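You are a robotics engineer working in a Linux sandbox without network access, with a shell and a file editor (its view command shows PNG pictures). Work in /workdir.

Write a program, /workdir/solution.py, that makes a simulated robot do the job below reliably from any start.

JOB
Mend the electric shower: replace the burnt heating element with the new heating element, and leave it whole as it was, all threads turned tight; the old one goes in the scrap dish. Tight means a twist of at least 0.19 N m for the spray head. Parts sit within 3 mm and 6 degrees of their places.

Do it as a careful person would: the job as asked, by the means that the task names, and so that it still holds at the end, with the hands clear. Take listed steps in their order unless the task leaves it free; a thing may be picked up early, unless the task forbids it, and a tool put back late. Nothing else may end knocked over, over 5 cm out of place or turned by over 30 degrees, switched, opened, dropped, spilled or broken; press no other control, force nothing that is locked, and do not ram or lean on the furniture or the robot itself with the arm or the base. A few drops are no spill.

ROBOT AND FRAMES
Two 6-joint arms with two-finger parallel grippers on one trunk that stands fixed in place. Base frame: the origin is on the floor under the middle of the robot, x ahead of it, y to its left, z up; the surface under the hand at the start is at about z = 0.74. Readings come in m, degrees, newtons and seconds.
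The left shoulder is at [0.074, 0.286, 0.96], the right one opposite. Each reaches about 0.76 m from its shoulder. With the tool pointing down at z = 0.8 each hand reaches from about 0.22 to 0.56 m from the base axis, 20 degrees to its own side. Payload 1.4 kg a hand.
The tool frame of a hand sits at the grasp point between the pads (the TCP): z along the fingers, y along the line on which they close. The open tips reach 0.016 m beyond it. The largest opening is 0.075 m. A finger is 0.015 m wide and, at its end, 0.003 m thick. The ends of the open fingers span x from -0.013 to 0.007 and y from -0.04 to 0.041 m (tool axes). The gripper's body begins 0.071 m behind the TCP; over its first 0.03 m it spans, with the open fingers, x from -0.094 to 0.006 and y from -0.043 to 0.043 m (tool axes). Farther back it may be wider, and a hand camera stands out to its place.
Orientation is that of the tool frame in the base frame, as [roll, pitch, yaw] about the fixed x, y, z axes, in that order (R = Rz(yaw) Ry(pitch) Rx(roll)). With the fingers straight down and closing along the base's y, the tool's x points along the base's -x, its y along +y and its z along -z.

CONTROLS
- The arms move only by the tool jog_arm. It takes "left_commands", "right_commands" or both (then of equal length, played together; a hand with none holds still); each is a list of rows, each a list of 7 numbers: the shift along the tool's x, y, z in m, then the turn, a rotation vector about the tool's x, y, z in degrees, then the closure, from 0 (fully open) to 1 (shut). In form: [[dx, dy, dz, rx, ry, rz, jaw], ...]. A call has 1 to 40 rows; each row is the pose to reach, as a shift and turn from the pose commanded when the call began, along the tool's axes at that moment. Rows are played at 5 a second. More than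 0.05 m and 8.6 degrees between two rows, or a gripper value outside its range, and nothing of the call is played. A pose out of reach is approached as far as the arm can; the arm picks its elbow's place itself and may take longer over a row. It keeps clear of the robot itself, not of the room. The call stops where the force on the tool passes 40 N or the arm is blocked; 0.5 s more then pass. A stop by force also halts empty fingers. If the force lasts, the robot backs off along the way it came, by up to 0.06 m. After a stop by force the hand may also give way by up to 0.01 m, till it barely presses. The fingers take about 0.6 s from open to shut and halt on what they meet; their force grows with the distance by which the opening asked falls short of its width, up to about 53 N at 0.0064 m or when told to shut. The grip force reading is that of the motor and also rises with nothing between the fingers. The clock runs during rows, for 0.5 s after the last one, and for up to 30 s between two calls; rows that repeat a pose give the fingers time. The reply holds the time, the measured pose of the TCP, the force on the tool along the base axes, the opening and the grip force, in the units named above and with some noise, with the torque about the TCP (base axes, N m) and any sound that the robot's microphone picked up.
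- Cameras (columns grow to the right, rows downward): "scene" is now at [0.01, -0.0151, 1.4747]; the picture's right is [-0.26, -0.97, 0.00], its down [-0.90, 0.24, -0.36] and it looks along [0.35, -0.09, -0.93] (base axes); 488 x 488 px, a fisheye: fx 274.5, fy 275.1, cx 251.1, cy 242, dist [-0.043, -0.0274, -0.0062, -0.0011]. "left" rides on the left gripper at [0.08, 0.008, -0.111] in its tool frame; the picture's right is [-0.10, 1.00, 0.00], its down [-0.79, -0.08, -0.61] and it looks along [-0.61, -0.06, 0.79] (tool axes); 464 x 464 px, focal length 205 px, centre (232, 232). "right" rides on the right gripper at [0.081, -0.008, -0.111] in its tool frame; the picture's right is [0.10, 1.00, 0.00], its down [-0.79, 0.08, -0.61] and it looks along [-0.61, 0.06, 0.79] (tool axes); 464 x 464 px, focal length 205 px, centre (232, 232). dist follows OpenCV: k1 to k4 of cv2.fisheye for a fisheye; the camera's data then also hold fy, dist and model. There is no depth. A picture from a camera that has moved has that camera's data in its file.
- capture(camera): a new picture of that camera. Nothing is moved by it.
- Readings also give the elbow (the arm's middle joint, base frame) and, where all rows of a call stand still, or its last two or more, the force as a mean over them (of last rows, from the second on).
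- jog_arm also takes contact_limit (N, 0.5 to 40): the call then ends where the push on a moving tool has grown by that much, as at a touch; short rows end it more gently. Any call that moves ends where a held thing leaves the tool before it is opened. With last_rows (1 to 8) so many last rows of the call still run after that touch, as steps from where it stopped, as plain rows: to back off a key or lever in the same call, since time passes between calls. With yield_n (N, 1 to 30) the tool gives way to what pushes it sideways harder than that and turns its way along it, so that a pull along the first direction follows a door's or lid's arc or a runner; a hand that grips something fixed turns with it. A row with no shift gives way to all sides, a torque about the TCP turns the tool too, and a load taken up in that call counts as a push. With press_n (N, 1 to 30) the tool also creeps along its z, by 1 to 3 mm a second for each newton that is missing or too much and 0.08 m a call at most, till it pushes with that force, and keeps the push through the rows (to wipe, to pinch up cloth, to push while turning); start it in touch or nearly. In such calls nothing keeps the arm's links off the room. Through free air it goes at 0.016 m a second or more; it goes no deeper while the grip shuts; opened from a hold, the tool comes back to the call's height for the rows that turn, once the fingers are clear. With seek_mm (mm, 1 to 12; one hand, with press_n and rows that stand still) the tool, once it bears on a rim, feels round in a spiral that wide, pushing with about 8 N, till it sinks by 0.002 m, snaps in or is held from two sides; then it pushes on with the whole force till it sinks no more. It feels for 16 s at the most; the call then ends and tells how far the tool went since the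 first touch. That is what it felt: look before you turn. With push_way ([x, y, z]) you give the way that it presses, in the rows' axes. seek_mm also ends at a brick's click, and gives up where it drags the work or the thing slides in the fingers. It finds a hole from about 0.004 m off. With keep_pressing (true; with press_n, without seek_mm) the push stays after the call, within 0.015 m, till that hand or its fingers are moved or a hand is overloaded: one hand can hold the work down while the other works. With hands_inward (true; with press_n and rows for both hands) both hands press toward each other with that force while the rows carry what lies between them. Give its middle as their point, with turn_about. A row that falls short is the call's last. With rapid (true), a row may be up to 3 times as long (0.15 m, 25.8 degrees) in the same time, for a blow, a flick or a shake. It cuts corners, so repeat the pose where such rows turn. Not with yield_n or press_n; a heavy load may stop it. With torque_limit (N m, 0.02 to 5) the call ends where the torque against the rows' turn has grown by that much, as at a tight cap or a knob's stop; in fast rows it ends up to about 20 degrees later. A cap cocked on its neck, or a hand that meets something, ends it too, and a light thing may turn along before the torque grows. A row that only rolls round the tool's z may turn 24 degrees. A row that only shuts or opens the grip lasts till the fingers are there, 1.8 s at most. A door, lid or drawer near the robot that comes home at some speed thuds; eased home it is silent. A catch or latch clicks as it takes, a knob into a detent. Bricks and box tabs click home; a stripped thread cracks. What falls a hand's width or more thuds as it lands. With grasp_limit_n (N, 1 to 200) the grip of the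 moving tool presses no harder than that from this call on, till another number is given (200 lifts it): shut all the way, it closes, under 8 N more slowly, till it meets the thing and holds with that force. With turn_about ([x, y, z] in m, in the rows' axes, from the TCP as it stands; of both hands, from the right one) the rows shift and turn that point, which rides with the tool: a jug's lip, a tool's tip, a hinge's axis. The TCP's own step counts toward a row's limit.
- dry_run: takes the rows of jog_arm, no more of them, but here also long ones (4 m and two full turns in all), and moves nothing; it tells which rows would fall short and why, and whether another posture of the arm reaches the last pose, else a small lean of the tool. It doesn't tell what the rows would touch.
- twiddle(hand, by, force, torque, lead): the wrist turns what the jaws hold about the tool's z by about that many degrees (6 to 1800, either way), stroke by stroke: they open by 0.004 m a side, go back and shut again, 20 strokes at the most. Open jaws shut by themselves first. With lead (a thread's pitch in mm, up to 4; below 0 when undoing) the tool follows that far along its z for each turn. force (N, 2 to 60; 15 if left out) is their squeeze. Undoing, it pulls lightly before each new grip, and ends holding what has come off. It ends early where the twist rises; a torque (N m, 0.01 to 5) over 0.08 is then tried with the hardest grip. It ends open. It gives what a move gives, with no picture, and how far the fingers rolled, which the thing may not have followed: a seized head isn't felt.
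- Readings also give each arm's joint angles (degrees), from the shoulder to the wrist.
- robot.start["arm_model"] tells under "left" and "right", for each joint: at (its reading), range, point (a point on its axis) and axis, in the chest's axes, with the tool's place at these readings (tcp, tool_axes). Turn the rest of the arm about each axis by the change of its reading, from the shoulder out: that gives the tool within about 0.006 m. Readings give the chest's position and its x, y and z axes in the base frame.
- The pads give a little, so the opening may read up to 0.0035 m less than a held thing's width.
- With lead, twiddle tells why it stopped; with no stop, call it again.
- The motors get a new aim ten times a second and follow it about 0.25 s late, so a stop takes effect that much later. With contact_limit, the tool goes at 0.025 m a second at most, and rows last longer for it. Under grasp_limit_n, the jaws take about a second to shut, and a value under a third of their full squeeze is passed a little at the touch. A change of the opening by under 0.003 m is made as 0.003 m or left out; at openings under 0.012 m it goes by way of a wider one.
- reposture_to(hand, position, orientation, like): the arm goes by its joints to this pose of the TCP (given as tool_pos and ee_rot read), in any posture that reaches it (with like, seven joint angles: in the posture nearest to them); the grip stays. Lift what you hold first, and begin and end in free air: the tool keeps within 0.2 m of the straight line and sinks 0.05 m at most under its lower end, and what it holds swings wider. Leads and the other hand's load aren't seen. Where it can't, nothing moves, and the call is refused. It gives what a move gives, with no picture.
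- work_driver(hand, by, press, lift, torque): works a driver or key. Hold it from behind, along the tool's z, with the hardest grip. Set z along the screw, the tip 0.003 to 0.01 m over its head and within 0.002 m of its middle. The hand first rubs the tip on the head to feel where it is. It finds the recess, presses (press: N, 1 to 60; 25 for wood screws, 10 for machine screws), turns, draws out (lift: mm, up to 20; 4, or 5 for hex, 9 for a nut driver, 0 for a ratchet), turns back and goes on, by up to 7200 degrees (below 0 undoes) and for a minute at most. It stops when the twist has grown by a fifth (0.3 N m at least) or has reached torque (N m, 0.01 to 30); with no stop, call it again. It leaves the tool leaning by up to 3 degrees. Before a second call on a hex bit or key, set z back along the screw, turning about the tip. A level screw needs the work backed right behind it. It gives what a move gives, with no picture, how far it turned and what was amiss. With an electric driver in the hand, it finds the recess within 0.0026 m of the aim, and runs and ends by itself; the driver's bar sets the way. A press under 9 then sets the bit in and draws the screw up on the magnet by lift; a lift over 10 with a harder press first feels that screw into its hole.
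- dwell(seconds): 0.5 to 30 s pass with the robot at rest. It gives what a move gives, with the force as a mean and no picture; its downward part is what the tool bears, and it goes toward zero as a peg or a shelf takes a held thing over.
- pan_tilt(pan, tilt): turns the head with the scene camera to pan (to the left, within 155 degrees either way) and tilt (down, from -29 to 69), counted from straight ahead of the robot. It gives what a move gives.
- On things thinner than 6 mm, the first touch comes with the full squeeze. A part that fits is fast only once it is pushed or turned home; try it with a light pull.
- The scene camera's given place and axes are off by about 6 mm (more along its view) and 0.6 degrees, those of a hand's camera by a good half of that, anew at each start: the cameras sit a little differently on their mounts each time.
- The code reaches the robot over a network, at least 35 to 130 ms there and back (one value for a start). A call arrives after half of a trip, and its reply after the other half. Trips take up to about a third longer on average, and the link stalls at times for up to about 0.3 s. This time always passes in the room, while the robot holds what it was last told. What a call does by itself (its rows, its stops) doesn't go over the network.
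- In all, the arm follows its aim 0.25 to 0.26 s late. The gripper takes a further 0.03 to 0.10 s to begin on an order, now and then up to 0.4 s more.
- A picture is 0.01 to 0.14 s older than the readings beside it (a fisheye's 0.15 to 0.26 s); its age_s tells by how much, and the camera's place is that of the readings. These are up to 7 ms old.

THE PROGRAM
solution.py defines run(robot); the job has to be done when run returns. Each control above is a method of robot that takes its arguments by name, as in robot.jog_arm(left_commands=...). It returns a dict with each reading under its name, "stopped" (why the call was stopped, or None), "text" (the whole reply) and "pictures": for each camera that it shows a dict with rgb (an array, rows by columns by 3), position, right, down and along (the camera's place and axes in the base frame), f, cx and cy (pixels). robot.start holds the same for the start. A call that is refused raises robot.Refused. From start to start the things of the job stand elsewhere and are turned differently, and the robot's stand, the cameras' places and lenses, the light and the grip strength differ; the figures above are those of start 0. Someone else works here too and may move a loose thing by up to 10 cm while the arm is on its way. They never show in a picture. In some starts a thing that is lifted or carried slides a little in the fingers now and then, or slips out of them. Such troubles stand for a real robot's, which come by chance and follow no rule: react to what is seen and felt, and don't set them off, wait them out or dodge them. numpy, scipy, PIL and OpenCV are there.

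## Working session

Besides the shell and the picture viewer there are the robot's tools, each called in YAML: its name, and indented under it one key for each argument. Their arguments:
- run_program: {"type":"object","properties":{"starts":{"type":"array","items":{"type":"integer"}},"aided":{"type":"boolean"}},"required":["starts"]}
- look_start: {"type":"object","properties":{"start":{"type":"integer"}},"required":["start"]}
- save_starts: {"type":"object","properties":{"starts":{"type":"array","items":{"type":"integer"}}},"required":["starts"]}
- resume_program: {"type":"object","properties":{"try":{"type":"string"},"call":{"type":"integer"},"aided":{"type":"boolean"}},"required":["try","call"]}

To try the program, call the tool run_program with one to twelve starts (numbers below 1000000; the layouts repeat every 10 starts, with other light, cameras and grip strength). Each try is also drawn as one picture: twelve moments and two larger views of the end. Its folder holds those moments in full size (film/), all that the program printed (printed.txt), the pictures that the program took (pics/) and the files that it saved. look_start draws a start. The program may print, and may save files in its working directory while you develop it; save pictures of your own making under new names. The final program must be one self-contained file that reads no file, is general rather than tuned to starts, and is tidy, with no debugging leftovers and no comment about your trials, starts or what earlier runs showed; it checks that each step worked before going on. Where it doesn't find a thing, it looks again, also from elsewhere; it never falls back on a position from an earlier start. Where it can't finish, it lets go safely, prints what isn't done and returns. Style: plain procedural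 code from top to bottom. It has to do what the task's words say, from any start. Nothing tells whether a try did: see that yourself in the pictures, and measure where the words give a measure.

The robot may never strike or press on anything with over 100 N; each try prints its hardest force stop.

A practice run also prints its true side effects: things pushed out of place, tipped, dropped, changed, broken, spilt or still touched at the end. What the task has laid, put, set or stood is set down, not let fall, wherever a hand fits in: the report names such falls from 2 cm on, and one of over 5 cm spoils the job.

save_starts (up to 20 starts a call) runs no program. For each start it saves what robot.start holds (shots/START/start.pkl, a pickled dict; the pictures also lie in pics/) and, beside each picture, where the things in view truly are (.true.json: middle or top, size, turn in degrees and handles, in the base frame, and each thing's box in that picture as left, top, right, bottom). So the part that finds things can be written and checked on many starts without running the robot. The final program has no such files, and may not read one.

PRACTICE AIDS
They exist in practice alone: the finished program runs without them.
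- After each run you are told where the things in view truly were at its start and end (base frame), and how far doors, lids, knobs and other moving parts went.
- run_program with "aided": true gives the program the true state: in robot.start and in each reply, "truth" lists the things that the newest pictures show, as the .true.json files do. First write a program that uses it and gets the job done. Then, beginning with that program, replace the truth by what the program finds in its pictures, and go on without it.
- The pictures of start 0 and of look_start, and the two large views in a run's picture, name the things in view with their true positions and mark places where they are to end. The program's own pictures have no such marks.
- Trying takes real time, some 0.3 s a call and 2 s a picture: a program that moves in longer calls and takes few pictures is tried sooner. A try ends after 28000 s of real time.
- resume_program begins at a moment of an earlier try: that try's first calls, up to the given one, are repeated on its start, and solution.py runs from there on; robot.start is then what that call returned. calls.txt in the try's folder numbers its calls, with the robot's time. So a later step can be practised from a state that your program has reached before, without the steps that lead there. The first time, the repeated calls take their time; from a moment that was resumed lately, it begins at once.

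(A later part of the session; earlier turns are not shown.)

View /workdir/tmp/m.png

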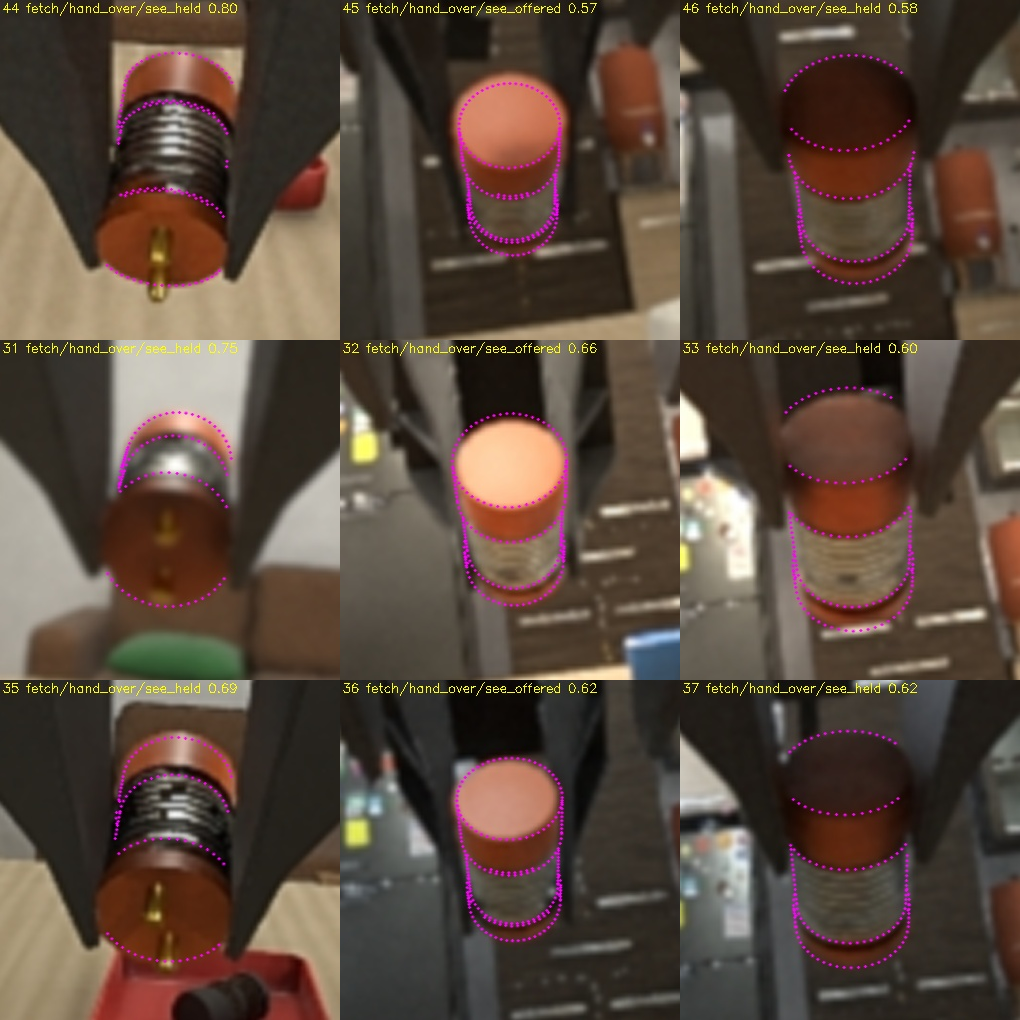

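```bash
cd /workdir && wc -l src/*.py && cat src/a_base.py
```

```text
  290 src/a_base.py
  310 src/b_vision.py
  161 src/c_find.py
  231 src/d_handle.py
   79 src/dbg.py
  447 src/e_job.py
 1518 total
"""Mend the electric shower: open it, change the heating element and close it again.

Things are found by fitting their outlines, drawn as solids of revolution, to the pictures.
Poses are 4 x 4 matrices in the base frame. Drawings are in mm, everything else is in m.
A step that does not work out raises RuntimeError and is then tried again.
"""
from functools import partial

import cv2
import numpy as np
from scipy.optimize import least_squares
from scipy.spatial.transform import Rotation

TABLE_Z = 0.74
UP = np.array([0.0, 0.0, 1.0])
JOB = {}   # the robot and what is known of the things on the table
ARMS = {}  # state of each arm


# ---------------------------------------------------------------- poses

def pose(place=(0, 0, 0), axes=np.eye(3)):
    T = np.eye(4)
    T[:3, :3], T[:3, 3] = axes, place
    return T


def turn(order, angles):
    return pose(axes=Rotation.from_euler(order, angles, degrees=True).as_matrix())


def inverse(T):
    return np.linalg.inv(T)


def apply(T, points):
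    return np.asarray(points) @ T[:3, :3].T + T[:3, 3]


def raised(T, height):
    return pose(UP * height) @ T


def gap(A, B):
    """Shift and rotation vector that lead from pose A to pose B."""
    return np.r_[B[:3, 3] - A[:3, 3], cv2.Rodrigues(B[:3, :3] @ A[:3, :3].T)[0].ravel()]


def nudged(T, change):
    return pose(T[:3, 3] + change[:3], cv2.Rodrigues(np.array(change[3:], float))[0] @ T[:3, :3])


def length(vector):
    return float(np.linalg.norm(vector))


def unit(vectors):
    return vectors / (np.linalg.norm(vectors, axis=-1, keepdims=True) + 1e-12)


def bearing(vector):
    return float(np.degrees(np.arctan2(vector[1], vector[0])))


def wrapped(angle, period=360):
    return (angle + period / 2) % period - period / 2


def upright(place, yaw=0.0):
    return pose(place) @ turn('z', yaw)


def tilt(T):
    return float(np.degrees(np.arccos(np.clip(T[2, 2], -1, 1))))


def require(condition, trouble):
    if not condition:
        raise RuntimeError(trouble)


# ---------------------------------------------------------------- arms

JOINTS = [0, 1, 3, 4, 5, 6]
STIFFNESS = np.array([80, 80, 80, 10, 10, 10.0])  # N m per radian
PAD = np.array([-0.0025, 0.0, 0.010])             # middle of the finger pads in the tool frame
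OPEN = 0.075
OTHER = {'left': 'right', 'right': 'left'}
REST = {'left': (0.25, 0.34, 0.97), 'right': (0.25, -0.38, 0.97)}
MOUNT = {'left': pose((0.080, 0.008, -0.111)) @ turn('xyz', (-37.76, 0, 95.59)),
         'right': pose((0.081, -0.008, -0.111)) @ turn('xyz', (-37.76, 0, 84.41))}


def pointing(place, yaw, lean=0.0):
    """Tool pose with the pads at a place and the fingers down, leaning toward the yaw."""
    return pose(place) @ turn('yz', (180 - lean, yaw)) @ pose(-PAD)


def set_up(robot):
    start = robot.start
    chest = pose(start['chest position'], np.array(start['chest axes']).T)
    JOB.clear()
    JOB.update(robot=robot, heard='')
    for hand in OTHER:
        model = start['arm_model'][hand]
        axis, point, at, limits = (np.array(model[key], float)[JOINTS] for key in ('axis', 'point', 'at', 'range'))
        axes = Rotation.from_matrix(np.array(model['tool_axes']).T).as_matrix()
        ARMS[hand] = dict(axis=unit(axis @ chest[:3, :3].T), point=apply(chest, point), at=np.radians(at),
                          limits=np.radians(limits), tool=chest @ pose(model['tcp'], axes),
                          offset=np.zeros(6), mount=MOUNT[hand], jaw=0.0, part=None, held=None, stopped=False)
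    take_readings(start)
    for hand in OTHER:
        aim_where_it_is(hand)


def forward(hand, angles):
    """Tool pose and Jacobian for these joint angles."""
    arm, T, axes, points = ARMS[hand], np.eye(4), [], []
    for axis, point, angle in zip(arm['axis'], arm['point'], angles - arm['at']):
        axes.append(T[:3, :3] @ axis)
        points.append(apply(T, point))
        R = cv2.Rodrigues(axis * angle)[0]
        T = T @ pose(point - R @ point, R)
    T = T @ arm['tool']
    return T, np.hstack([np.cross(axes, T[:3, 3] - np.array(points)), axes]).T


def solve(hand, goal, angles, margin=-10):
    """Joint angles for a tool pose, a margin away from the stops, and whether they reach it."""
    arm = ARMS[hand]
    low, high = (arm['limits'] + arm['offset'][:, None] + np.radians([margin, -margin])).T
    low[2] = max(low[2], np.radians(2 + 2 * margin))
    weight = np.array([1, 1, 1, 0.2, 0.2, 0.2])
    for _ in range(40):
        T, J = forward(hand, angles)
        miss, J = gap(T, goal) * weight, J * weight[:, None]
        if length(miss) < 2e-5:
            break
        change = np.linalg.solve(J.T @ J + 1e-5 * np.eye(6), J.T @ miss)
        angles = np.clip(angles + change / max(1, length(change) / 0.4), low, high)
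    return angles, length(miss) < 5e-4


def posture(hand, goal, margin):
    start = np.radians([facing(hand, goal[:3, 3]), 10, 100, 50, 90, 0]) + ARMS[hand]['offset']
    return solve(hand, goal, start, margin)


def reachable(hand, *goals, margin=6):
    return all(posture(hand, goal, margin)[1] for goal in goals)


def feasible(hand, *goals, margin=6):
    """Whether the arm reaches these poses and also keeps clear of the robot itself there."""
    if not reachable(hand, *goals, margin=margin):
        return False
    poses = [forward(hand, posture(hand, goal, margin)[0] - ARMS[hand]['offset'])[0] for goal in goals]
    return 'short' not in JOB['robot'].dry_run(**rows(hand, poses))['text']


def facing(hand, place):
    """Direction in which the arm stretches to get to a place."""
    return bearing(place[:2] - ARMS[hand]['point'][0][:2])


def take_readings(reply):
    for hand, arm in ARMS.items():
        read = pose(reply[hand + '_tool_pos']) @ turn('xyz', reply[hand + '_ee_rot'])
        arm['angles'] = solve(hand, read, np.radians(reply[hand + '_joint angles'])[JOINTS])[0]
        arm['width'] = reply[hand + '_width']
    JOB['reply'] = reply
    JOB['heard'] += ' '.join(line for line in reply['text'].splitlines() if line.startswith('heard'))


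def tool(hand):
    """Where the tool truly is: the joint readings corrected by their measured offsets."""
    return forward(hand, ARMS[hand]['angles'] + ARMS[hand]['offset'])[0]


def aim_where_it_is(hand):
    arm = ARMS[hand]
    arm.update(sent=forward(hand, arm['angles'])[0], aim=tool(hand), push=np.zeros(3))


def path(hand, *goals, push=(0, 0, 0), step=0.03, swing=6.0):
    """Motor poses from the present aim through the goals, while the soft joints build up a push."""
    arm, stations = ARMS[hand], []
    least = length(push - arm['push']) / 3 / len(goals)
    for start, goal in zip((arm['aim'],) + goals, goals):
        change = gap(start, goal)
        count = int(least + max(length(change[:3]) / step, np.degrees(length(change[3:])) / swing)) + 1
        stations += [nudged(start, change * (k + 1) / count) for k in range(count)]
    angles, poses = arm['angles'] + arm['offset'], []
    for station, force in zip(stations, np.linspace(arm['push'], push, len(stations) + 1)[1:]):
        angles, reached = solve(hand, station, angles, 2)
        poses.append(forward(hand, angles - arm['offset'] + force @ forward(hand, angles)[1][:3] / STIFFNESS)[0])
    require(reached, f'a place is out of reach of the {hand} hand')
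    arm.update(aim=goals[-1], push=np.array(push, float))
    return poses


def rows(hand, poses):
    changes = [gap(np.eye(4), inverse(ARMS[hand]['sent']) @ T) for T in poses]
    return {hand + '_commands': [np.r_[x[:3], np.degrees(x[3:]), ARMS[hand]['jaw']].tolist() for x in changes]}


def attempt(paths, **options):
    """Run the paths of one or both hands; returns why they were stopped, if they were."""
    count = max(len(poses) for poses in paths.values())
    for first in range(0, count, 40):
        pieces = {hand: (poses + poses[-1:] * count)[first:min(first + 40, count)] for hand, poses in paths.items()}
        commands = {key: value for hand in paths for key, value in rows(hand, pieces[hand]).items()}
        for hand in paths:
            ARMS[hand]['sent'] = pieces[hand][-1]
        take_readings(JOB['robot'].jog_arm(**commands, **options))
        stopped = JOB['reply']['stopped'] or ('out of reach' if 'out of reach' in JOB['reply']['text'] else None)
        if stopped:
            for hand in paths:
                aim_where_it_is(hand)
                ARMS[hand]['stopped'] = True
            return stopped
    return None


def play(paths):
    stopped = attempt(paths)
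    require(not stopped, f'a move was stopped: {stopped}')


def move(hand, *goals, **how):
    play({hand: path(hand, *goals, **how)})


def jaws(hand, opening):
    ARMS[hand]['jaw'] = float(np.clip(1 - opening / OPEN, 0, 1))
    play({hand: [ARMS[hand]['sent']]})


def grip(hand, width, name):
    jaws(hand, 0)
    require(-0.006 < ARMS[hand]['width'] - width < 0.003, f'the fingers missed the {name}')


def within_reach(hand, T, margin=3):
    """The pose itself or, where the arm does not get there, the nearest one toward its shoulder."""
    back = apply(turn('z', facing(hand, T[:3, 3])), (-0.01, 0, 0))
    return next((pose(back * k) @ T for k in range(25) if reachable(hand, pose(back * k) @ T, margin=margin)), T)


def travel(hand, goal, height):
    """Go to a pose by way of a safe height; a wide roll of the wrist goes through its middle position."""
    start = ARMS[hand]['aim']
    first, last = (within_reach(hand, raised(T, max(0, height - T[2, 3]))) for T in (start, goal))
    stations = [first] if start[2, 3] < height - 0.002 else []
    if length(gap(start, goal)[3:]) > np.radians(120):
        middle = (first[:3, 3] + last[:3, 3]) / 2
        stations.append(within_reach(hand, pointing(middle, facing(hand, middle), 15)))
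    move(hand, *stations, *[last] * int(goal[2, 3] < height - 0.002), goal, step=0.035)


def lift(hand, height):
    move(hand, within_reach(hand, raised(ARMS[hand]['aim'], height)), step=0.015)


def renew_aim(hand):
    """After a stop the commanded pose is known only roughly: command it anew as a whole."""
    if not ARMS[hand]['stopped']:
        return
    sent, ARMS[hand]['stopped'] = ARMS[hand]['sent'], False
    angles = Rotation.from_matrix(sent[:3, :3]).as_euler('xyz', degrees=True)
    take_readings(JOB['robot'].reposture_to(hand=hand, position=sent[:3, 3].tolist(), orientation=angles.tolist(),
                                            like=list(JOB['reply'][hand + '_joint angles'])))


def settle(hand, goal, tolerance=0.001, way=UP):
    """Come to a pose along a way, aiming off until friction leaves the tool on that line."""
    aim = goal
    for _ in range(5):
        move(hand, pose(way * 0.008) @ aim, aim, step=0.02)
        miss = gap(tool(hand), goal)
        if length(np.cross(miss[:3], way)) < tolerance:
            return nudged(aim, 0.5 * miss) @ inverse(goal)
        aim = nudged(aim, 0.8 * miss)
    return aim @ inverse(goal)


def rest(*hands):
    for hand in hands:
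        if length(ARMS[hand]['aim'][:3, 3] - REST[hand]) > 0.03:
            travel(hand, pointing(REST[hand], 0), 0.9)
```

```bash
cd /workdir && cat src/b_vision.py
```

```text
# ---------------------------------------------------------------- drawings of the things

# Colours are logarithms against the table: brightness, red over blue, green over the two.
MIX = np.array([[1 / 3, 1 / 3, 1 / 3], [1, 0, -1], [-0.5, 1, -0.5]], np.float32)
WOOD, WHITE, WALL, SHADE = (0, 0, 0), (0.44, -0.25, 0), (0.08, -0.22, 0), (-0.18, -0.22, 0)
GREY, SLATE, BLUE, NAVY = (0, -0.3, 0), (-0.6, -0.3, 0), (-0.08, -1.03, 0), (-0.5, -0.6, 0)
ORANGE, RUST, COIL = (-0.15, 0.78, -0.12), (-0.7, 1.0, -0.12), (-0.45, 0, 0)
BLACK, BRASS, ROOM = (-1.2, -0.15, 0), (-0.1, 0.9, 0.3), (np.nan, -0.22, 0)  # the room may be light or dark


def lathe(start, *steps, at=np.eye(4), outlined=True):
    """Solid of revolution from a start (radius, height) by steps (radius, height, colour)."""
    profile = np.array([start] + [step[:2] for step in steps], float) / 1000
    profile[:, 1] += 1e-6 * np.arange(len(profile))
    return dict(profile=profile, colours=np.array([step[2] for step in steps], float), at=at, outlined=outlined)


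def placed(shape, T):
    return [dict(solid, at=T @ solid['at']) for solid in shape]


def element_shape(top, side, coil):
    return [lathe((0, 7), (12.2, 7, side), (12.2, 14, side), (11.5, 14, side), (11.5, 35.6, coil),
                  (12.2, 35.6, side), (12.2, 49, side), (0, 49, top))]


PIN_PLACES = [pose((x, 0, 0)) for x in (-0.006, 0.006)]
PIPE_HEIGHT, PIPE_WIDTH = 0.0276, 0.026
PIPE = lathe((13, 54), (13, 102.5, WALL), (14.4, 102.5, WALL), (14.4, 114.6, WALL), (8, 114.6, SHADE), (0, 114.6, BLACK),
             at=pose(UP * PIPE_HEIGHT) @ turn('y', 90))
BODY = [lathe((46, 0), (53.6, 13.4, WOOD), (56, 44, WALL), (53.3, 44, WALL), (53.3, 60, WALL), (49.5, 60, WHITE),
              (49.5, 24.8, SHADE), (19.5, 24.8, SHADE), (19.5, 31.1, SLATE), (17.1, 31.1, WALL), (17.1, 24.8, SLATE),
              (0, 24.8, SLATE)),
        PIPE, lathe((10.5, 25), (10.5, 32.8, BRASS), (0, 32.8, BRASS), outlined=False)]
BODY += [lathe((2.3, 33), (0, 33, BLACK), at=at) for at in PIN_PLACES]

# seat: height of the part's foot in the shower; entry: how much higher it rests when it misses the seat;
# grip: height on the part where the pads hold it; width: its width there.
HEAD = dict(name='spray head', seat=0.046, entry=0.014, grip=0.0625, width=0.058, lean=0, radius=0.058, height=0.072, colour=WHITE,
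            shape=[lathe((0, 0), (58, 0, SHADE), (58.1, 17, WALL), (54.9, 46.8, WALL), (29.1, 52.8, WHITE),
                         (29.1, 70, SHADE), (0, 72, WHITE))])
BAFFLE = dict(name='baffle plate', seat=0.075, entry=0.006, grip=0.020, width=0.022, lean=10, radius=0.040, height=0.025, colour=GREY,
              shape=[lathe((0, 6), (40, 6, SLATE), (40, 9, GREY), (10.9, 9.4, GREY), (10.9, 25, SLATE), (0, 25, GREY))])
CHAMBER = dict(name='heating chamber', seat=0.025, entry=0.006, grip=0.042, width=0.049, lean=10, radius=0.025, height=0.056, colour=BLUE,
               shape=[lathe((0, 0), (24, 0, NAVY), (24, 53, NAVY), (25, 53, NAVY), (25, 56, NAVY), (0, 56, BLUE))])
BURNT = dict(name='burnt element', seat=0.026, entry=0.007, grip=0.0425, width=0.0245, lean=10, radius=0.0122, height=0.049, colour=BLACK,
             shape=element_shape(BLACK, BLACK, BLACK))
NEW = dict(BURNT, name='new element', colour=ORANGE, shape=element_shape(ORANGE, RUST, COIL))


def shower_shape():
    """The shower with the parts that are in it now."""
    return BODY + [solid for part in JOB['fitted']
                   for solid in placed(part['shape'], pose(UP * (part['seat'] + JOB['loose'] * (part is HEAD))))]


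def finger_lines(side, width):
    """Outer edge, tip and inner edge of one finger as the hand's camera sees them, in the tool frame."""
    outer = [(5.7, 3.3, 13), (5.8, 6.9, -9), (5.8, 14.4, -28), (5.9, 22, -46)]
    lines = outer, [(3.7, 0.8, 18.3), (3.7, 1.6, 18.3)], [(-34.2, 0, -25), (-10.6, 0, 10)]
    return [(np.array(line) / 1000 + (0, width / 2, 0)) * (1, side, 1) for line in lines]


# ---------------------------------------------------------------- pictures

SIZE = 464
PIXELS = np.stack(np.meshgrid(np.arange(SIZE), np.arange(SIZE)), axis=-1).astype(float)


def project(cam, points):
    X = (points - cam['at'][:3, 3]) @ cam['at'][:3, :3]
    return X[..., :2] / np.maximum(X[..., 2:], 1e-3) * cam['f'] + cam['centre']


def rays(cam, pixels):
    ahead = np.ones(pixels.shape[:-1] + (1,))
    return unit(np.concatenate([(pixels - cam['centre']) / cam['f'], ahead], axis=-1) @ cam['at'][:3, :3].T)


def at_height(cam, pixels, z):
    eye, ways = cam['at'][:3, 3], rays(cam, pixels)
    return eye + ways * (z - eye[2]) / np.minimum(ways[..., 2:], -1e-3)


def sample(image, pixels):
    flat = pixels.reshape(-1, 2).astype(np.float32)
    grid = np.vstack([flat, np.zeros((-len(flat) % 1024, 2), np.float32)]).reshape(-1, 1024, 2)
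    values = cv2.remap(image, grid, None, cv2.INTER_LINEAR, borderMode=cv2.BORDER_REPLICATE)
    return values.reshape((-1,) + image.shape[2:])[:len(flat)].reshape(pixels.shape[:-1] + image.shape[2:])


def camera(name, at=None):
    picture = JOB['robot'].capture(camera=name)['pictures'][name]
    if at is None:
        axes = np.array([picture['right'], picture['down'], picture['along']]).T
        at = pose(picture['position'], Rotation.from_matrix(axes).as_matrix())
    return dict(at=at, f=picture['f'], centre=np.array([picture['cx'], picture['cy']]) - 0.5, data=picture,
                image=cv2.GaussianBlur(picture['rgb'].astype(np.float32), (0, 0), 0.6) + 12,
                hidden=np.zeros((SIZE, SIZE), np.uint8))


def look(hand):
    """Picture of a hand's camera, with the fingers of both hands marked as hiding things."""
    cam = camera(hand, tool(hand) @ ARMS[hand]['mount'])
    for owner, arm in ARMS.items():
        for side in (1, -1) if owner == hand or arm['part'] is None else ():
            y = arm['width'] / 2
            root = np.array([(x, y + out, -0.07) for x in (0.006, -0.045) for out in (0, 0.025)]) * (1, side, 1)
            outer, tip, inner = finger_lines(side, arm['width'])
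            for corners in ((outer[:2], tip, inner), (outer[1:], inner[:1], root)):
                points = apply(tool(owner), np.vstack(corners))
                if apply(inverse(cam['at']), points)[:, 2].min() > 0.01:
                    cv2.fillConvexPoly(cam['hidden'], cv2.convexHull(project(cam, points).round().astype(np.int32)), 1)
    cam['hidden'][int(project(cam, apply(tool(hand), (-0.094, 0, -0.071)))[1]):] = 1
    cam['hidden'] = cv2.dilate(cam['hidden'], np.ones((3, 3)))
    return cam


def overview():
    """Scene picture redrawn as if its camera looked straight down."""
    fisheye = camera('scene')
    data, (cx, cy) = fisheye['data'], fisheye['centre']
    cam = dict(fisheye, at=pose(fisheye['at'][:3, 3]) @ turn('xz', (180, -90)), f=320.0, centre=np.array([232.0, 420.0]))
    ways = rays(cam, PIXELS) @ fisheye['at'][:3, :3]
    lens = np.array([[data['f'], 0, cx], [0, data['fy'], cy], [0, 0, 1]])
    pixels = cv2.fisheye.projectPoints(ways.reshape(-1, 1, 3), np.zeros(3), np.zeros(3), lens, np.array(data['dist'], float))[0]
    cam['image'] = sample(fisheye['image'], pixels.reshape(SIZE, SIZE, 2))
    return with_colours(cam)


def with_colours(cam):
    ground, colours = at_height(cam, PIXELS, TABLE_Z), np.log(cam['image']) @ MIX.T
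    table = (np.abs(ground[..., 0] - 0.45) < 0.28) & (np.abs(ground[..., 1]) < 0.52) & (cam['hidden'] == 0)
    return dict(cam, table=table, colours=colours - np.median(colours[table], axis=0))


# ---------------------------------------------------------------- fitting outlines

def cast(shape, eye, ways):
    """Distance and colour of what each ray from the eye meets first."""
    depth = np.full(len(ways), np.inf)
    colour = np.where(ways[:, 2:] < (TABLE_Z - eye[2]) / np.hypot(0.55, TABLE_Z - eye[2]), WOOD, ROOM)
    for solid in shape:
        start, v = apply(inverse(solid['at']), eye), ways @ solid['at'][:3, :3]
        (r0, z0), (r1, z1) = solid['profile'][:-1].T[:, :, None], solid['profile'][1:].T[:, :, None]
        slope, ahead = (r1 - r0) / (z1 - z0), -(v @ start)
        o = start + ahead[:, None] * v
        radius, growth = r0 + slope * (o[:, 2] - z0), slope * v[:, 2]
        a = v[:, 0] ** 2 + v[:, 1] ** 2 - growth ** 2
        b = o[:, 0] * v[:, 0] + o[:, 1] * v[:, 1] - radius * growth
        c = o[:, 0] ** 2 + o[:, 1] ** 2 - radius ** 2
        with np.errstate(invalid='ignore', divide='ignore'):
            for sign in (-1, 1):
                t = (-b + sign * np.sqrt(b * b - a * c)) / a
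                z = o[:, 2] + t * v[:, 2]
                t = np.where(((z - z0) * (z - z1) <= 0) & (t + ahead > 0), t + ahead, np.inf)
                nearer = t.min(axis=0) < depth
                depth[nearer], colour[nearer] = t.min(axis=0)[nearer], solid['colours'][t.argmin(axis=0)[nearer]]
    return depth, colour


def contour(solid, eye, spacing=0.003):
    """Points and directions along a solid's rims and along its sides as seen from the eye."""
    e, profile, points, ways = apply(inverse(solid['at']), eye), solid['profile'], [], []
    for r, z in profile[profile[:, 0] > 0]:
        a = np.linspace(0, 2 * np.pi, int(2 * np.pi * np.sqrt(r * 0.05) / spacing) + 1, endpoint=False)
        points.append(np.c_[r * np.cos(a), r * np.sin(a), z + 0 * a])
        ways.append(np.c_[-np.sin(a), np.cos(a), 0 * a])
    for (r0, z0), (r1, z1) in zip(profile, profile[1:]):
        cosine = (r0 + (r1 - r0) / (z1 - z0) * (e[2] - z0)) / (np.hypot(e[0], e[1]) + 1e-9)
        if abs(z1 - z0) > 0.001 and abs(cosine) < 0.99:
            count = int(np.hypot(r1 - r0, z1 - z0) / (0.5 * spacing)) + 1
            for a in np.arctan2(e[1], e[0]) + np.arccos(cosine) * np.array([1, -1]):
                foot, top = (np.array([r * np.cos(a), r * np.sin(a), z]) for r, z in ((r0, z0), (r1, z1)))
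                points.append(np.linspace(foot, top, 2 * count + 1)[1::2])
                ways.append(np.tile(top - foot, (count, 1)))
    return apply(solid['at'], np.vstack(points)), np.vstack(ways) @ solid['at'][:3, :3].T


def across(cam, points, ways):
    pixels = project(cam, points)
    return pixels, unit(project(cam, points + 1e-4 * unit(ways)) - pixels)[:, ::-1] * (-1, 1)


def outline(cam, shape, behind=(), all_of_it=False):
    """Visible outline of a shape: points, pixels, normals and the colour step to expect across it."""
    eye, scene = cam['at'][:3, 3], list(shape) + list(behind)
    points, ways = (np.vstack(x) for x in zip(*(contour(solid, eye) for solid in shape if solid['outlined'])))
    pixels, normals = across(cam, points, ways)
    beside = [rays(cam, pixels + side * normals) for side in (-0.7, 0.7)]
    depth, colour = cast(scene, eye, np.vstack(beside + [unit(points - eye)]))
    before, after, _ = np.split(colour, 3)
    steps = np.nan_to_num(after - before)
    seen = (np.linalg.norm(steps, axis=1) > 0.1) & ((pixels > 3) & (pixels < SIZE - 4)).all(axis=1)
    seen &= np.split(depth, 3)[2] > np.linalg.norm(points - eye, axis=1) - 0.002
    if not all_of_it:
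        seen &= sample(cam['hidden'], pixels) == 0
    return points[seen], pixels[seen], normals[seen], unit(steps)[seen]


def find_edges(cam, edges, reach, faint):
    """How far from each outline pixel the picture has the expected step, how surely, and how that moves with the point."""
    points, pixels, normals, steps = edges
    s = np.arange(-np.ceil(2.2 * reach) - 1.5, np.ceil(2.2 * reach) + 1.6, 0.5)
    line, along = pixels[:, None] + s[:, None] * normals[:, None], (normals[:, ::-1] * (1, -1))[:, None]
    values = sample(cam['image'], np.stack([line - along, line, line + along])).mean(axis=0)
    change = (values[:, 2:] - values[:, :-2]) / values.mean(axis=1, keepdims=True) @ MIX.T
    match = (change * steps[:, None]).sum(axis=2)
    a, b, c = match[:, :-2], match[:, 1:-1], match[:, 2:]
    offsets = s[2:-2] + np.clip(0.25 * (a - c) / np.minimum(a - 2 * b + c, -1e-9), -0.5, 0.5)
    weights = np.where((b > a) & (b >= c) & (b > 0), b ** 2 / (b ** 2 + faint ** 2), 0) * np.exp(-0.5 * (offsets / reach) ** 2)
    best = np.arange(len(pixels)), weights.argmax(axis=1)
    X = apply(inverse(cam['at']), points)
    slopes = np.c_[normals, -(normals * X[:, :2]).sum(axis=1) / X[:, 2]] * cam['f'] / X[:, 2:]
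    return offsets[best], weights[best], slopes @ cam['at'][:3, :3].T


def align(views, guess, spread, reaches=(4, 3, 3, 2, 2, 1.5, 1, 1), faint=0.04):
    """Pose at which the edges that views(pose) expects lie on those of the pictures, and the share of them found.

    spread tells how far the guess may be off: along x, y, z in mm, then about x, y, z in degrees.
    """
    T, prior = guess, 1 / np.r_[np.array(spread[:3]) / 1000, np.radians(spread[3:])] ** 2
    for reach in reaches:
        pairs = views(T)
        points = np.vstack([edges[0] for _, edges in pairs])
        if len(points) < 15:
            return T, 0.0
        offsets, weights, slopes = (np.concatenate(x) for x in zip(*(find_edges(*pair, reach, faint) for pair in pairs)))
        J, change = np.c_[slopes, np.cross(points - T[:3, 3], slopes)], np.zeros(6)
        for _ in range(4):
            w = weights / (reach ** 2 + ((offsets - J @ change) / 0.6) ** 2)
            change = np.linalg.solve(J.T * w @ J + np.diag(prior), J.T @ (w * offsets) + prior * gap(T, guess))
        T = nudged(T, change)
    return T, float(weights.mean())


def fit(cam, shape, guess, spread, behind=(), **how):
    return align(lambda T: [(cam, outline(cam, placed(shape, T), behind))], guess, spread, **how)


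def search(cam, shape, guesses, spread, behind=(), window=20, scales=(1.0,)):
    """Slide the outline over the picture around each guess and fit it at the best places."""
    if 'gradient' not in cam:
        small = cv2.pyrDown(np.log(cam['image']) @ MIX.T)
        gradient = np.dstack([cv2.Sobel(small, cv2.CV_32F, 1, 0), cv2.Sobel(small, cv2.CV_32F, 0, 1)]) / 8
        gradient /= np.sqrt((gradient ** 2).sum(axis=2, keepdims=True) + 0.05 ** 2)
        cam['gradient'] = np.pad(gradient * (1 - cam['hidden'][::2, ::2, None]), ((60, 60), (60, 60), (0, 0)))
    eye, found = cam['at'][:3, 3], []
    for guess in guesses:
        for scale in scales:
            place = eye + (guess[:3, 3] - eye) * scale
            _, pixels, normals, steps = outline(cam, placed(shape, pose(place, guess[:3, :3])), behind, all_of_it=True)
            votes = np.zeros((2 * window + 1,) * 2, np.float32)
            for (u, v), edge in zip(np.round(pixels / 2).astype(int) + 60, np.c_[steps * normals[:, :1], steps * normals[:, 1:]]):
                votes += cam['gradient'][v - window:v + window + 1, u - window:u + window + 1] @ edge.astype(np.float32)
            peaks = np.argwhere(votes == cv2.dilate(votes, np.ones((5, 5))))
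            for v, u in peaks[np.argsort(-votes[tuple(peaks.T)])[:3]]:
                way = rays(cam, project(cam, place) + 2 * (np.array([u, v]) - window))
                weighted = way / np.square(spread[:3])
                moved = eye + way * (weighted @ (place - eye)) / (weighted @ way)
                found.append((votes[v, u] / (len(pixels) + 20), pose(moved, guess[:3, :3])))
    found.sort(key=lambda entry: -entry[0])
    starts = guesses[:1] + [T for _, T in found[:4 + len(guesses) // 3]]
    return max((fit(cam, shape, T, spread, behind) for T in starts), key=lambda result: result[1])


# ---------------------------------------------------------------- calibration

def calibrate_camera(hand):
    """Find how the camera sits on its mount from where it sees the hand's own fingers."""
    shots = []
    for opening in (0.025, OPEN):
        jaws(hand, opening)
        shots.append((camera(hand, MOUNT[hand]), ARMS[hand]['width']))

    def finger_edges(cam, width, T):
        points, ways = [], []
        for side in (1, -1):
            for line, count in zip(finger_lines(side, width), (14, 4, 25)):
                for a, b in zip(line, line[1:]):
                    points.append(np.linspace(a, b, 2 * count + 1)[1::2])
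                    ways.append(np.tile((a - b) * side, (count, 1)))
        points = apply(T, np.vstack(points))
        return (points, *across(cam, points, np.vstack(ways)), np.tile([1.0, 0, 0], (len(points), 1)))

    T, share = align(lambda T: [(cam, finger_edges(cam, width, T)) for cam, width in shots], np.eye(4),
                     (3, 3, 3, 0.25, 0.25, 0.25), reaches=(10, 10, 8, 6, 4, 3, 2, 1.5, 1, 1), faint=0.15)
    require(share > 0.4, f'the {hand} camera does not see its fingers clearly')
    ARMS[hand]['mount'] = inverse(T) @ MOUNT[hand]


def calibrate_joints(hand, views, shower, doubt):
    """Joint offsets under which all views (joint angles, shower in the tool frame) show one upright shower."""
    yaw, noise = bearing(shower[:3, 0]), np.r_[[0.0015] * 3, np.radians([0.5, 0.5, 1.0])]

    def standing(x):
        return upright(np.r_[shower[:2, 3] + x[6:8], TABLE_Z], yaw + x[8])

    def misses(x):
        seen = [gap(standing(x), forward(hand, angles + x[:6])[0] @ relative) / noise for angles, relative in views]
        return np.concatenate(seen + [x[:6] / np.radians(3), x[6:8] / doubt, x[8:] / (500 * doubt)])

    x = least_squares(misses, np.zeros(9), x_scale=[0.05] * 6 + [0.01, 0.01, 3]).x
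    arm = ARMS[hand]
    arm['offset'] = x[:6]
    arm['aim'] = forward(hand, solve(hand, arm['sent'], arm['angles'])[0] + arm['offset'])[0]
    return standing(x)
```

```bash
cd /workdir && cat src/c_find.py
```

```text
# ---------------------------------------------------------------- finding things

FOUND = 0.45                             # share of an outline that has to be found in the picture
ANYWHERE = (30, 30, 20, 5, 5, 10)        # doubts about a pose, in mm and degrees
ON_TABLE = (20, 20, 2, 0.7, 0.7, 10)
SHOWER_DOUBT = (15, 15, 4, 3, 3, 8)
IN_FINGERS = (3, 3, 2, 3, 3, 0.1)


def red_area(cam):
    colours = cv2.GaussianBlur(cam['colours'], (0, 0), 1.5)
    return cv2.morphologyEx(((colours[..., 2] < -0.17) & (colours[..., 1] > 0.15)).astype(np.uint8),
                            cv2.MORPH_OPEN, np.ones((11, 11))) > 0


def spots_like(cam, part, z, count=3):
    """Places in the overview that have the part's colour and size, the likeliest first."""
    alike = np.exp(-(((cam['colours'] - part['colour']) / (0.5, 0.1 + 0.5 * abs(part['colour'][1]), 0.2)) ** 2).sum(axis=2))
    alike *= cv2.dilate(red_area(cam).astype(np.uint8), np.ones((9, 9))) == 0
    blur = 0.6 * part['radius'] * cam['f'] / (cam['at'][2, 3] - z)
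    score = (cv2.GaussianBlur(alike, (0, 0), blur) - cv2.GaussianBlur(alike, (0, 0), 2.5 * blur)) * cam['table']
    peaks = np.argwhere((score == cv2.dilate(score, np.ones((25, 25)))) & (score > 0.04))
    peaks = peaks[np.argsort(-score[tuple(peaks.T)])[:count]]
    return [at_height(cam, PIXELS[v, u], z) for v, u in peaks]


def survey(*hands):
    """Move hands out of the way and note from above what stands on the table."""
    rest(*hands)
    cam = overview()
    warm = cv2.morphologyEx((cam['colours'][..., 1] > 0.13).astype(np.uint8), cv2.MORPH_OPEN, np.ones((2, 2))) > 0
    JOB['clutter'] = at_height(cam, PIXELS[warm & cam['table']], TABLE_Z + 0.01)[:, :2]
    see_dish(cam)
    return cam


def spot_shower(cam):
    """Pose of the shower in the overview: first its round body, then the way its pipe points."""
    shape, eye = [solid for solid in shower_shape() if solid is not PIPE], cam['at'][:3, 3]
    fits = [search(cam, shape, [upright(np.r_[spot[:2], TABLE_Z])], (20, 20, 3, 0.3, 0.3, 0.1), window=8)
            for spot in spots_like(cam, HEAD, TABLE_Z + 0.07)]
    T, share = max(fits, key=lambda result: result[1], default=(None, 0))
    require(share > 0.4, 'the shower is not to be seen')

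    def paleness(yaw):
        points = apply(upright(T[:3, 3], yaw), [(x, y, 0.03) for x in (0.07, 0.085, 0.1, 0.11) for y in (-0.01, 0, 0.01)])
        hidden = np.isfinite(cast(placed(shape, T), eye, unit(points - eye))[0])
        return np.where(hidden, 0.08, np.minimum(0.2, -sample(cam['colours'], project(cam, points))[:, 1])).mean()

    return upright(T[:3, 3], max(range(0, 360, 3), key=paleness))


def see_shower(hand, cam=None):
    """Measure the shower's pose anew with a hand's camera; where the fit is poor, search more widely from there."""
    cam, shape = cam or look(hand), shower_shape()
    behind = [solid for owner, arm in ARMS.items() if arm['part'] and arm['part'] not in JOB['fitted']
              for solid in placed(arm['part']['shape'], tool(owner) @ arm['held'])]
    T, share = search(cam, shape, [JOB['shower'] @ turn('z', yaw) for yaw in (0, -6, 6)], SHOWER_DOUBT, behind, window=14)
    if share < 0.6:
        guesses = [upright(np.r_[T[:2, 3], JOB['shower'][2, 3]], bearing(T[:3, 0]) + yaw) for yaw in (0, -10, 10)]
        wider = search(cam, shape, guesses, (20, 20, 10, 3, 3, 8), behind, window=24, scales=(0.9, 1.0, 1.1))
        T, share = max((T, share), wider, key=lambda result: result[1])
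    require(share > FOUND, f'the {hand} hand does not see the shower where it was')
    JOB['shower'] = T
    return T


def see_held(hand, part, cam=None, behind=()):
    """Check that the part is still between the fingers and measure how it sits there."""
    arm = ARMS[hand]
    require(abs(arm['width'] - part['width']) < 0.006, f'the {part["name"]} has slipped out of the fingers')
    T, share = search(cam or look(hand), part['shape'], [tool(hand) @ arm['held']], IN_FINGERS, behind, window=6)
    require(share > FOUND, f'the {part["name"]} is not to be seen between the fingers')
    arm['held'] = inverse(tool(hand)) @ T
    return T


def free_spot(near, radius, suits, avoid=()):
    """The place closest to a wanted one that has room around it and suits the arms."""
    grid = np.array([(x, y) for x in np.arange(-0.3, 0.3, 0.01) for y in np.arange(-0.3, 0.3, 0.01)]) + near[:2]
    grid = grid[(grid[:, 0] > 0.17 + radius) & (grid[:, 0] < 0.62) & (np.abs(grid[:, 1]) < 0.46)]
    room = np.full(len(grid), 1.0)
    for centre, size in [(point, 0) for point in JOB['clutter'][::3]] + list(avoid):
        room = np.minimum(room, np.linalg.norm(grid - centre[:2], axis=1) - size)
    cost = np.linalg.norm(grid - near[:2], axis=1) + 20 * np.maximum(0, radius - room)
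    for spot in grid[np.argsort(cost)[:600]]:
        if suits(np.r_[spot, TABLE_Z]):
            return np.r_[spot, TABLE_Z]
    raise RuntimeError('there is no free place within reach')


def looks_like(cam, part, T):
    """Whether the picture has the part's colours where the part would show."""
    eye, spread = cam['at'][:3, 3], np.linspace(-0.7, 0.7, 5) * part['radius']
    points = apply(T, [(x, y, z) for x in spread for y in spread for z in np.linspace(0.3, 0.9, 4) * part['height']])
    depth, expected = cast(placed(part['shape'], T), eye, unit(points - eye))
    seen = sample(with_colours(cam)['colours'], project(cam, points))
    return (np.abs((seen - expected)[np.isfinite(depth)].mean(axis=0)) < (0.5, 0.5, 0.3)).all()


def see_loose(cam, part, guesses, window=12):
    """Pose of a loose part near one of the guesses, or None; a second search starts from the result of the first."""
    first = search(cam, part['shape'], guesses, ON_TABLE, window=window)
    shift = apply(first[0], UP * part['height'] / 2) - apply(guesses[0], UP * part['height'] / 2)
    second = search(cam, part['shape'], [first[0]] + [pose(shift * (1, 1, 0)) @ T for T in guesses], ON_TABLE, window=8)
    T, share = max(first, second, key=lambda result: result[1])
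    return T if share > (0.75 if part is BURNT else FOUND) and looks_like(cam, part, T) else None


def ways_to_rest(part, place):
    """Poses in which a part may stand or lie with its middle over a place."""
    middle = np.r_[place[:2], TABLE_Z]
    ways = [upright(middle + UP * (0.007 if part is NEW else 0))]
    if part['radius'] < part['height'] / 2:
        ways += [pose(middle + UP * part['radius']) @ turn('yz', (90, yaw)) @ pose(-UP * part['height'] / 2)
                 for yaw in range(0, 360, 20)]
    return ways


def nearer_hand(place):
    return 'left' if place[1] > 0.03 else 'right'


def look_down_at(hand, spot):
    """Bring a hand's camera over a place on the table and take a picture."""
    rest(OTHER[hand])
    stands = [within_reach(hand, pointing(np.r_[spot[:2], TABLE_Z + 0.135], facing(hand, spot) + swing, 15))
              for swing in (0, 40, -40, 75, -75)]
    travel(hand, next((T for T in stands if feasible(hand, raised(T, 0.045), T, margin=3)), stands[0]), HIGH)
    return look(hand)


def locate(part):
    """Pose of a loose part: each place that has its colour from above is looked at from close by."""
    spots = spots_like(survey('left', 'right'), part, TABLE_Z + 0.025, count=8)
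    spots = [spot for spot in spots if length(spot[:2] - JOB['shower'][:2, 3]) > 0.05]
    if part['name'] in JOB['last seen']:
        last = JOB['last seen'][part['name']]
        spots = [spot for spot in spots if length(spot[:2] - last[:2]) < 0.25][:2] + [last]
    for spot in spots[:3]:
        T = see_loose(look_down_at(nearer_hand(spot), spot), part, ways_to_rest(part, spot), window=22)
        if T is not None:
            return T
    JOB['last seen'].pop(part['name'], None)
    raise RuntimeError(f'the {part["name"]} is not to be found')


def see_dish(cam):
    """Note the middle of the dish, where both its foot and its rim look red; tells whether all of it was seen."""
    grid = np.stack(np.meshgrid(np.arange(0.15, 0.75, 0.003), np.arange(-0.5, 0.55, 0.003), [TABLE_Z]), axis=-1)[:, :, 0]
    red = np.pad(red_area(cam)[1:-1, 1:-1], 1).astype(np.uint8)
    inside = sample(red, project(cam, grid + UP * 0.003)) & sample(red, project(cam, grid + UP * 0.022))
    count, labels, sizes, _ = cv2.connectedComponentsWithStats(inside)
    if count < 2 or sizes[1:, cv2.CC_STAT_AREA].max() < 400:
        return False
    middle, sides, _ = cv2.minAreaRect(grid[labels == 1 + sizes[1:, cv2.CC_STAT_AREA].argmax()][:, :2].astype(np.float32))
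    JOB['dish'] = np.r_[middle, TABLE_Z + 0.004]
    say('   dish', JOB['dish'] * 1000, np.array(sides) * 1000)
    return min(sides) > 0.075 and max(sides) > 0.105
```

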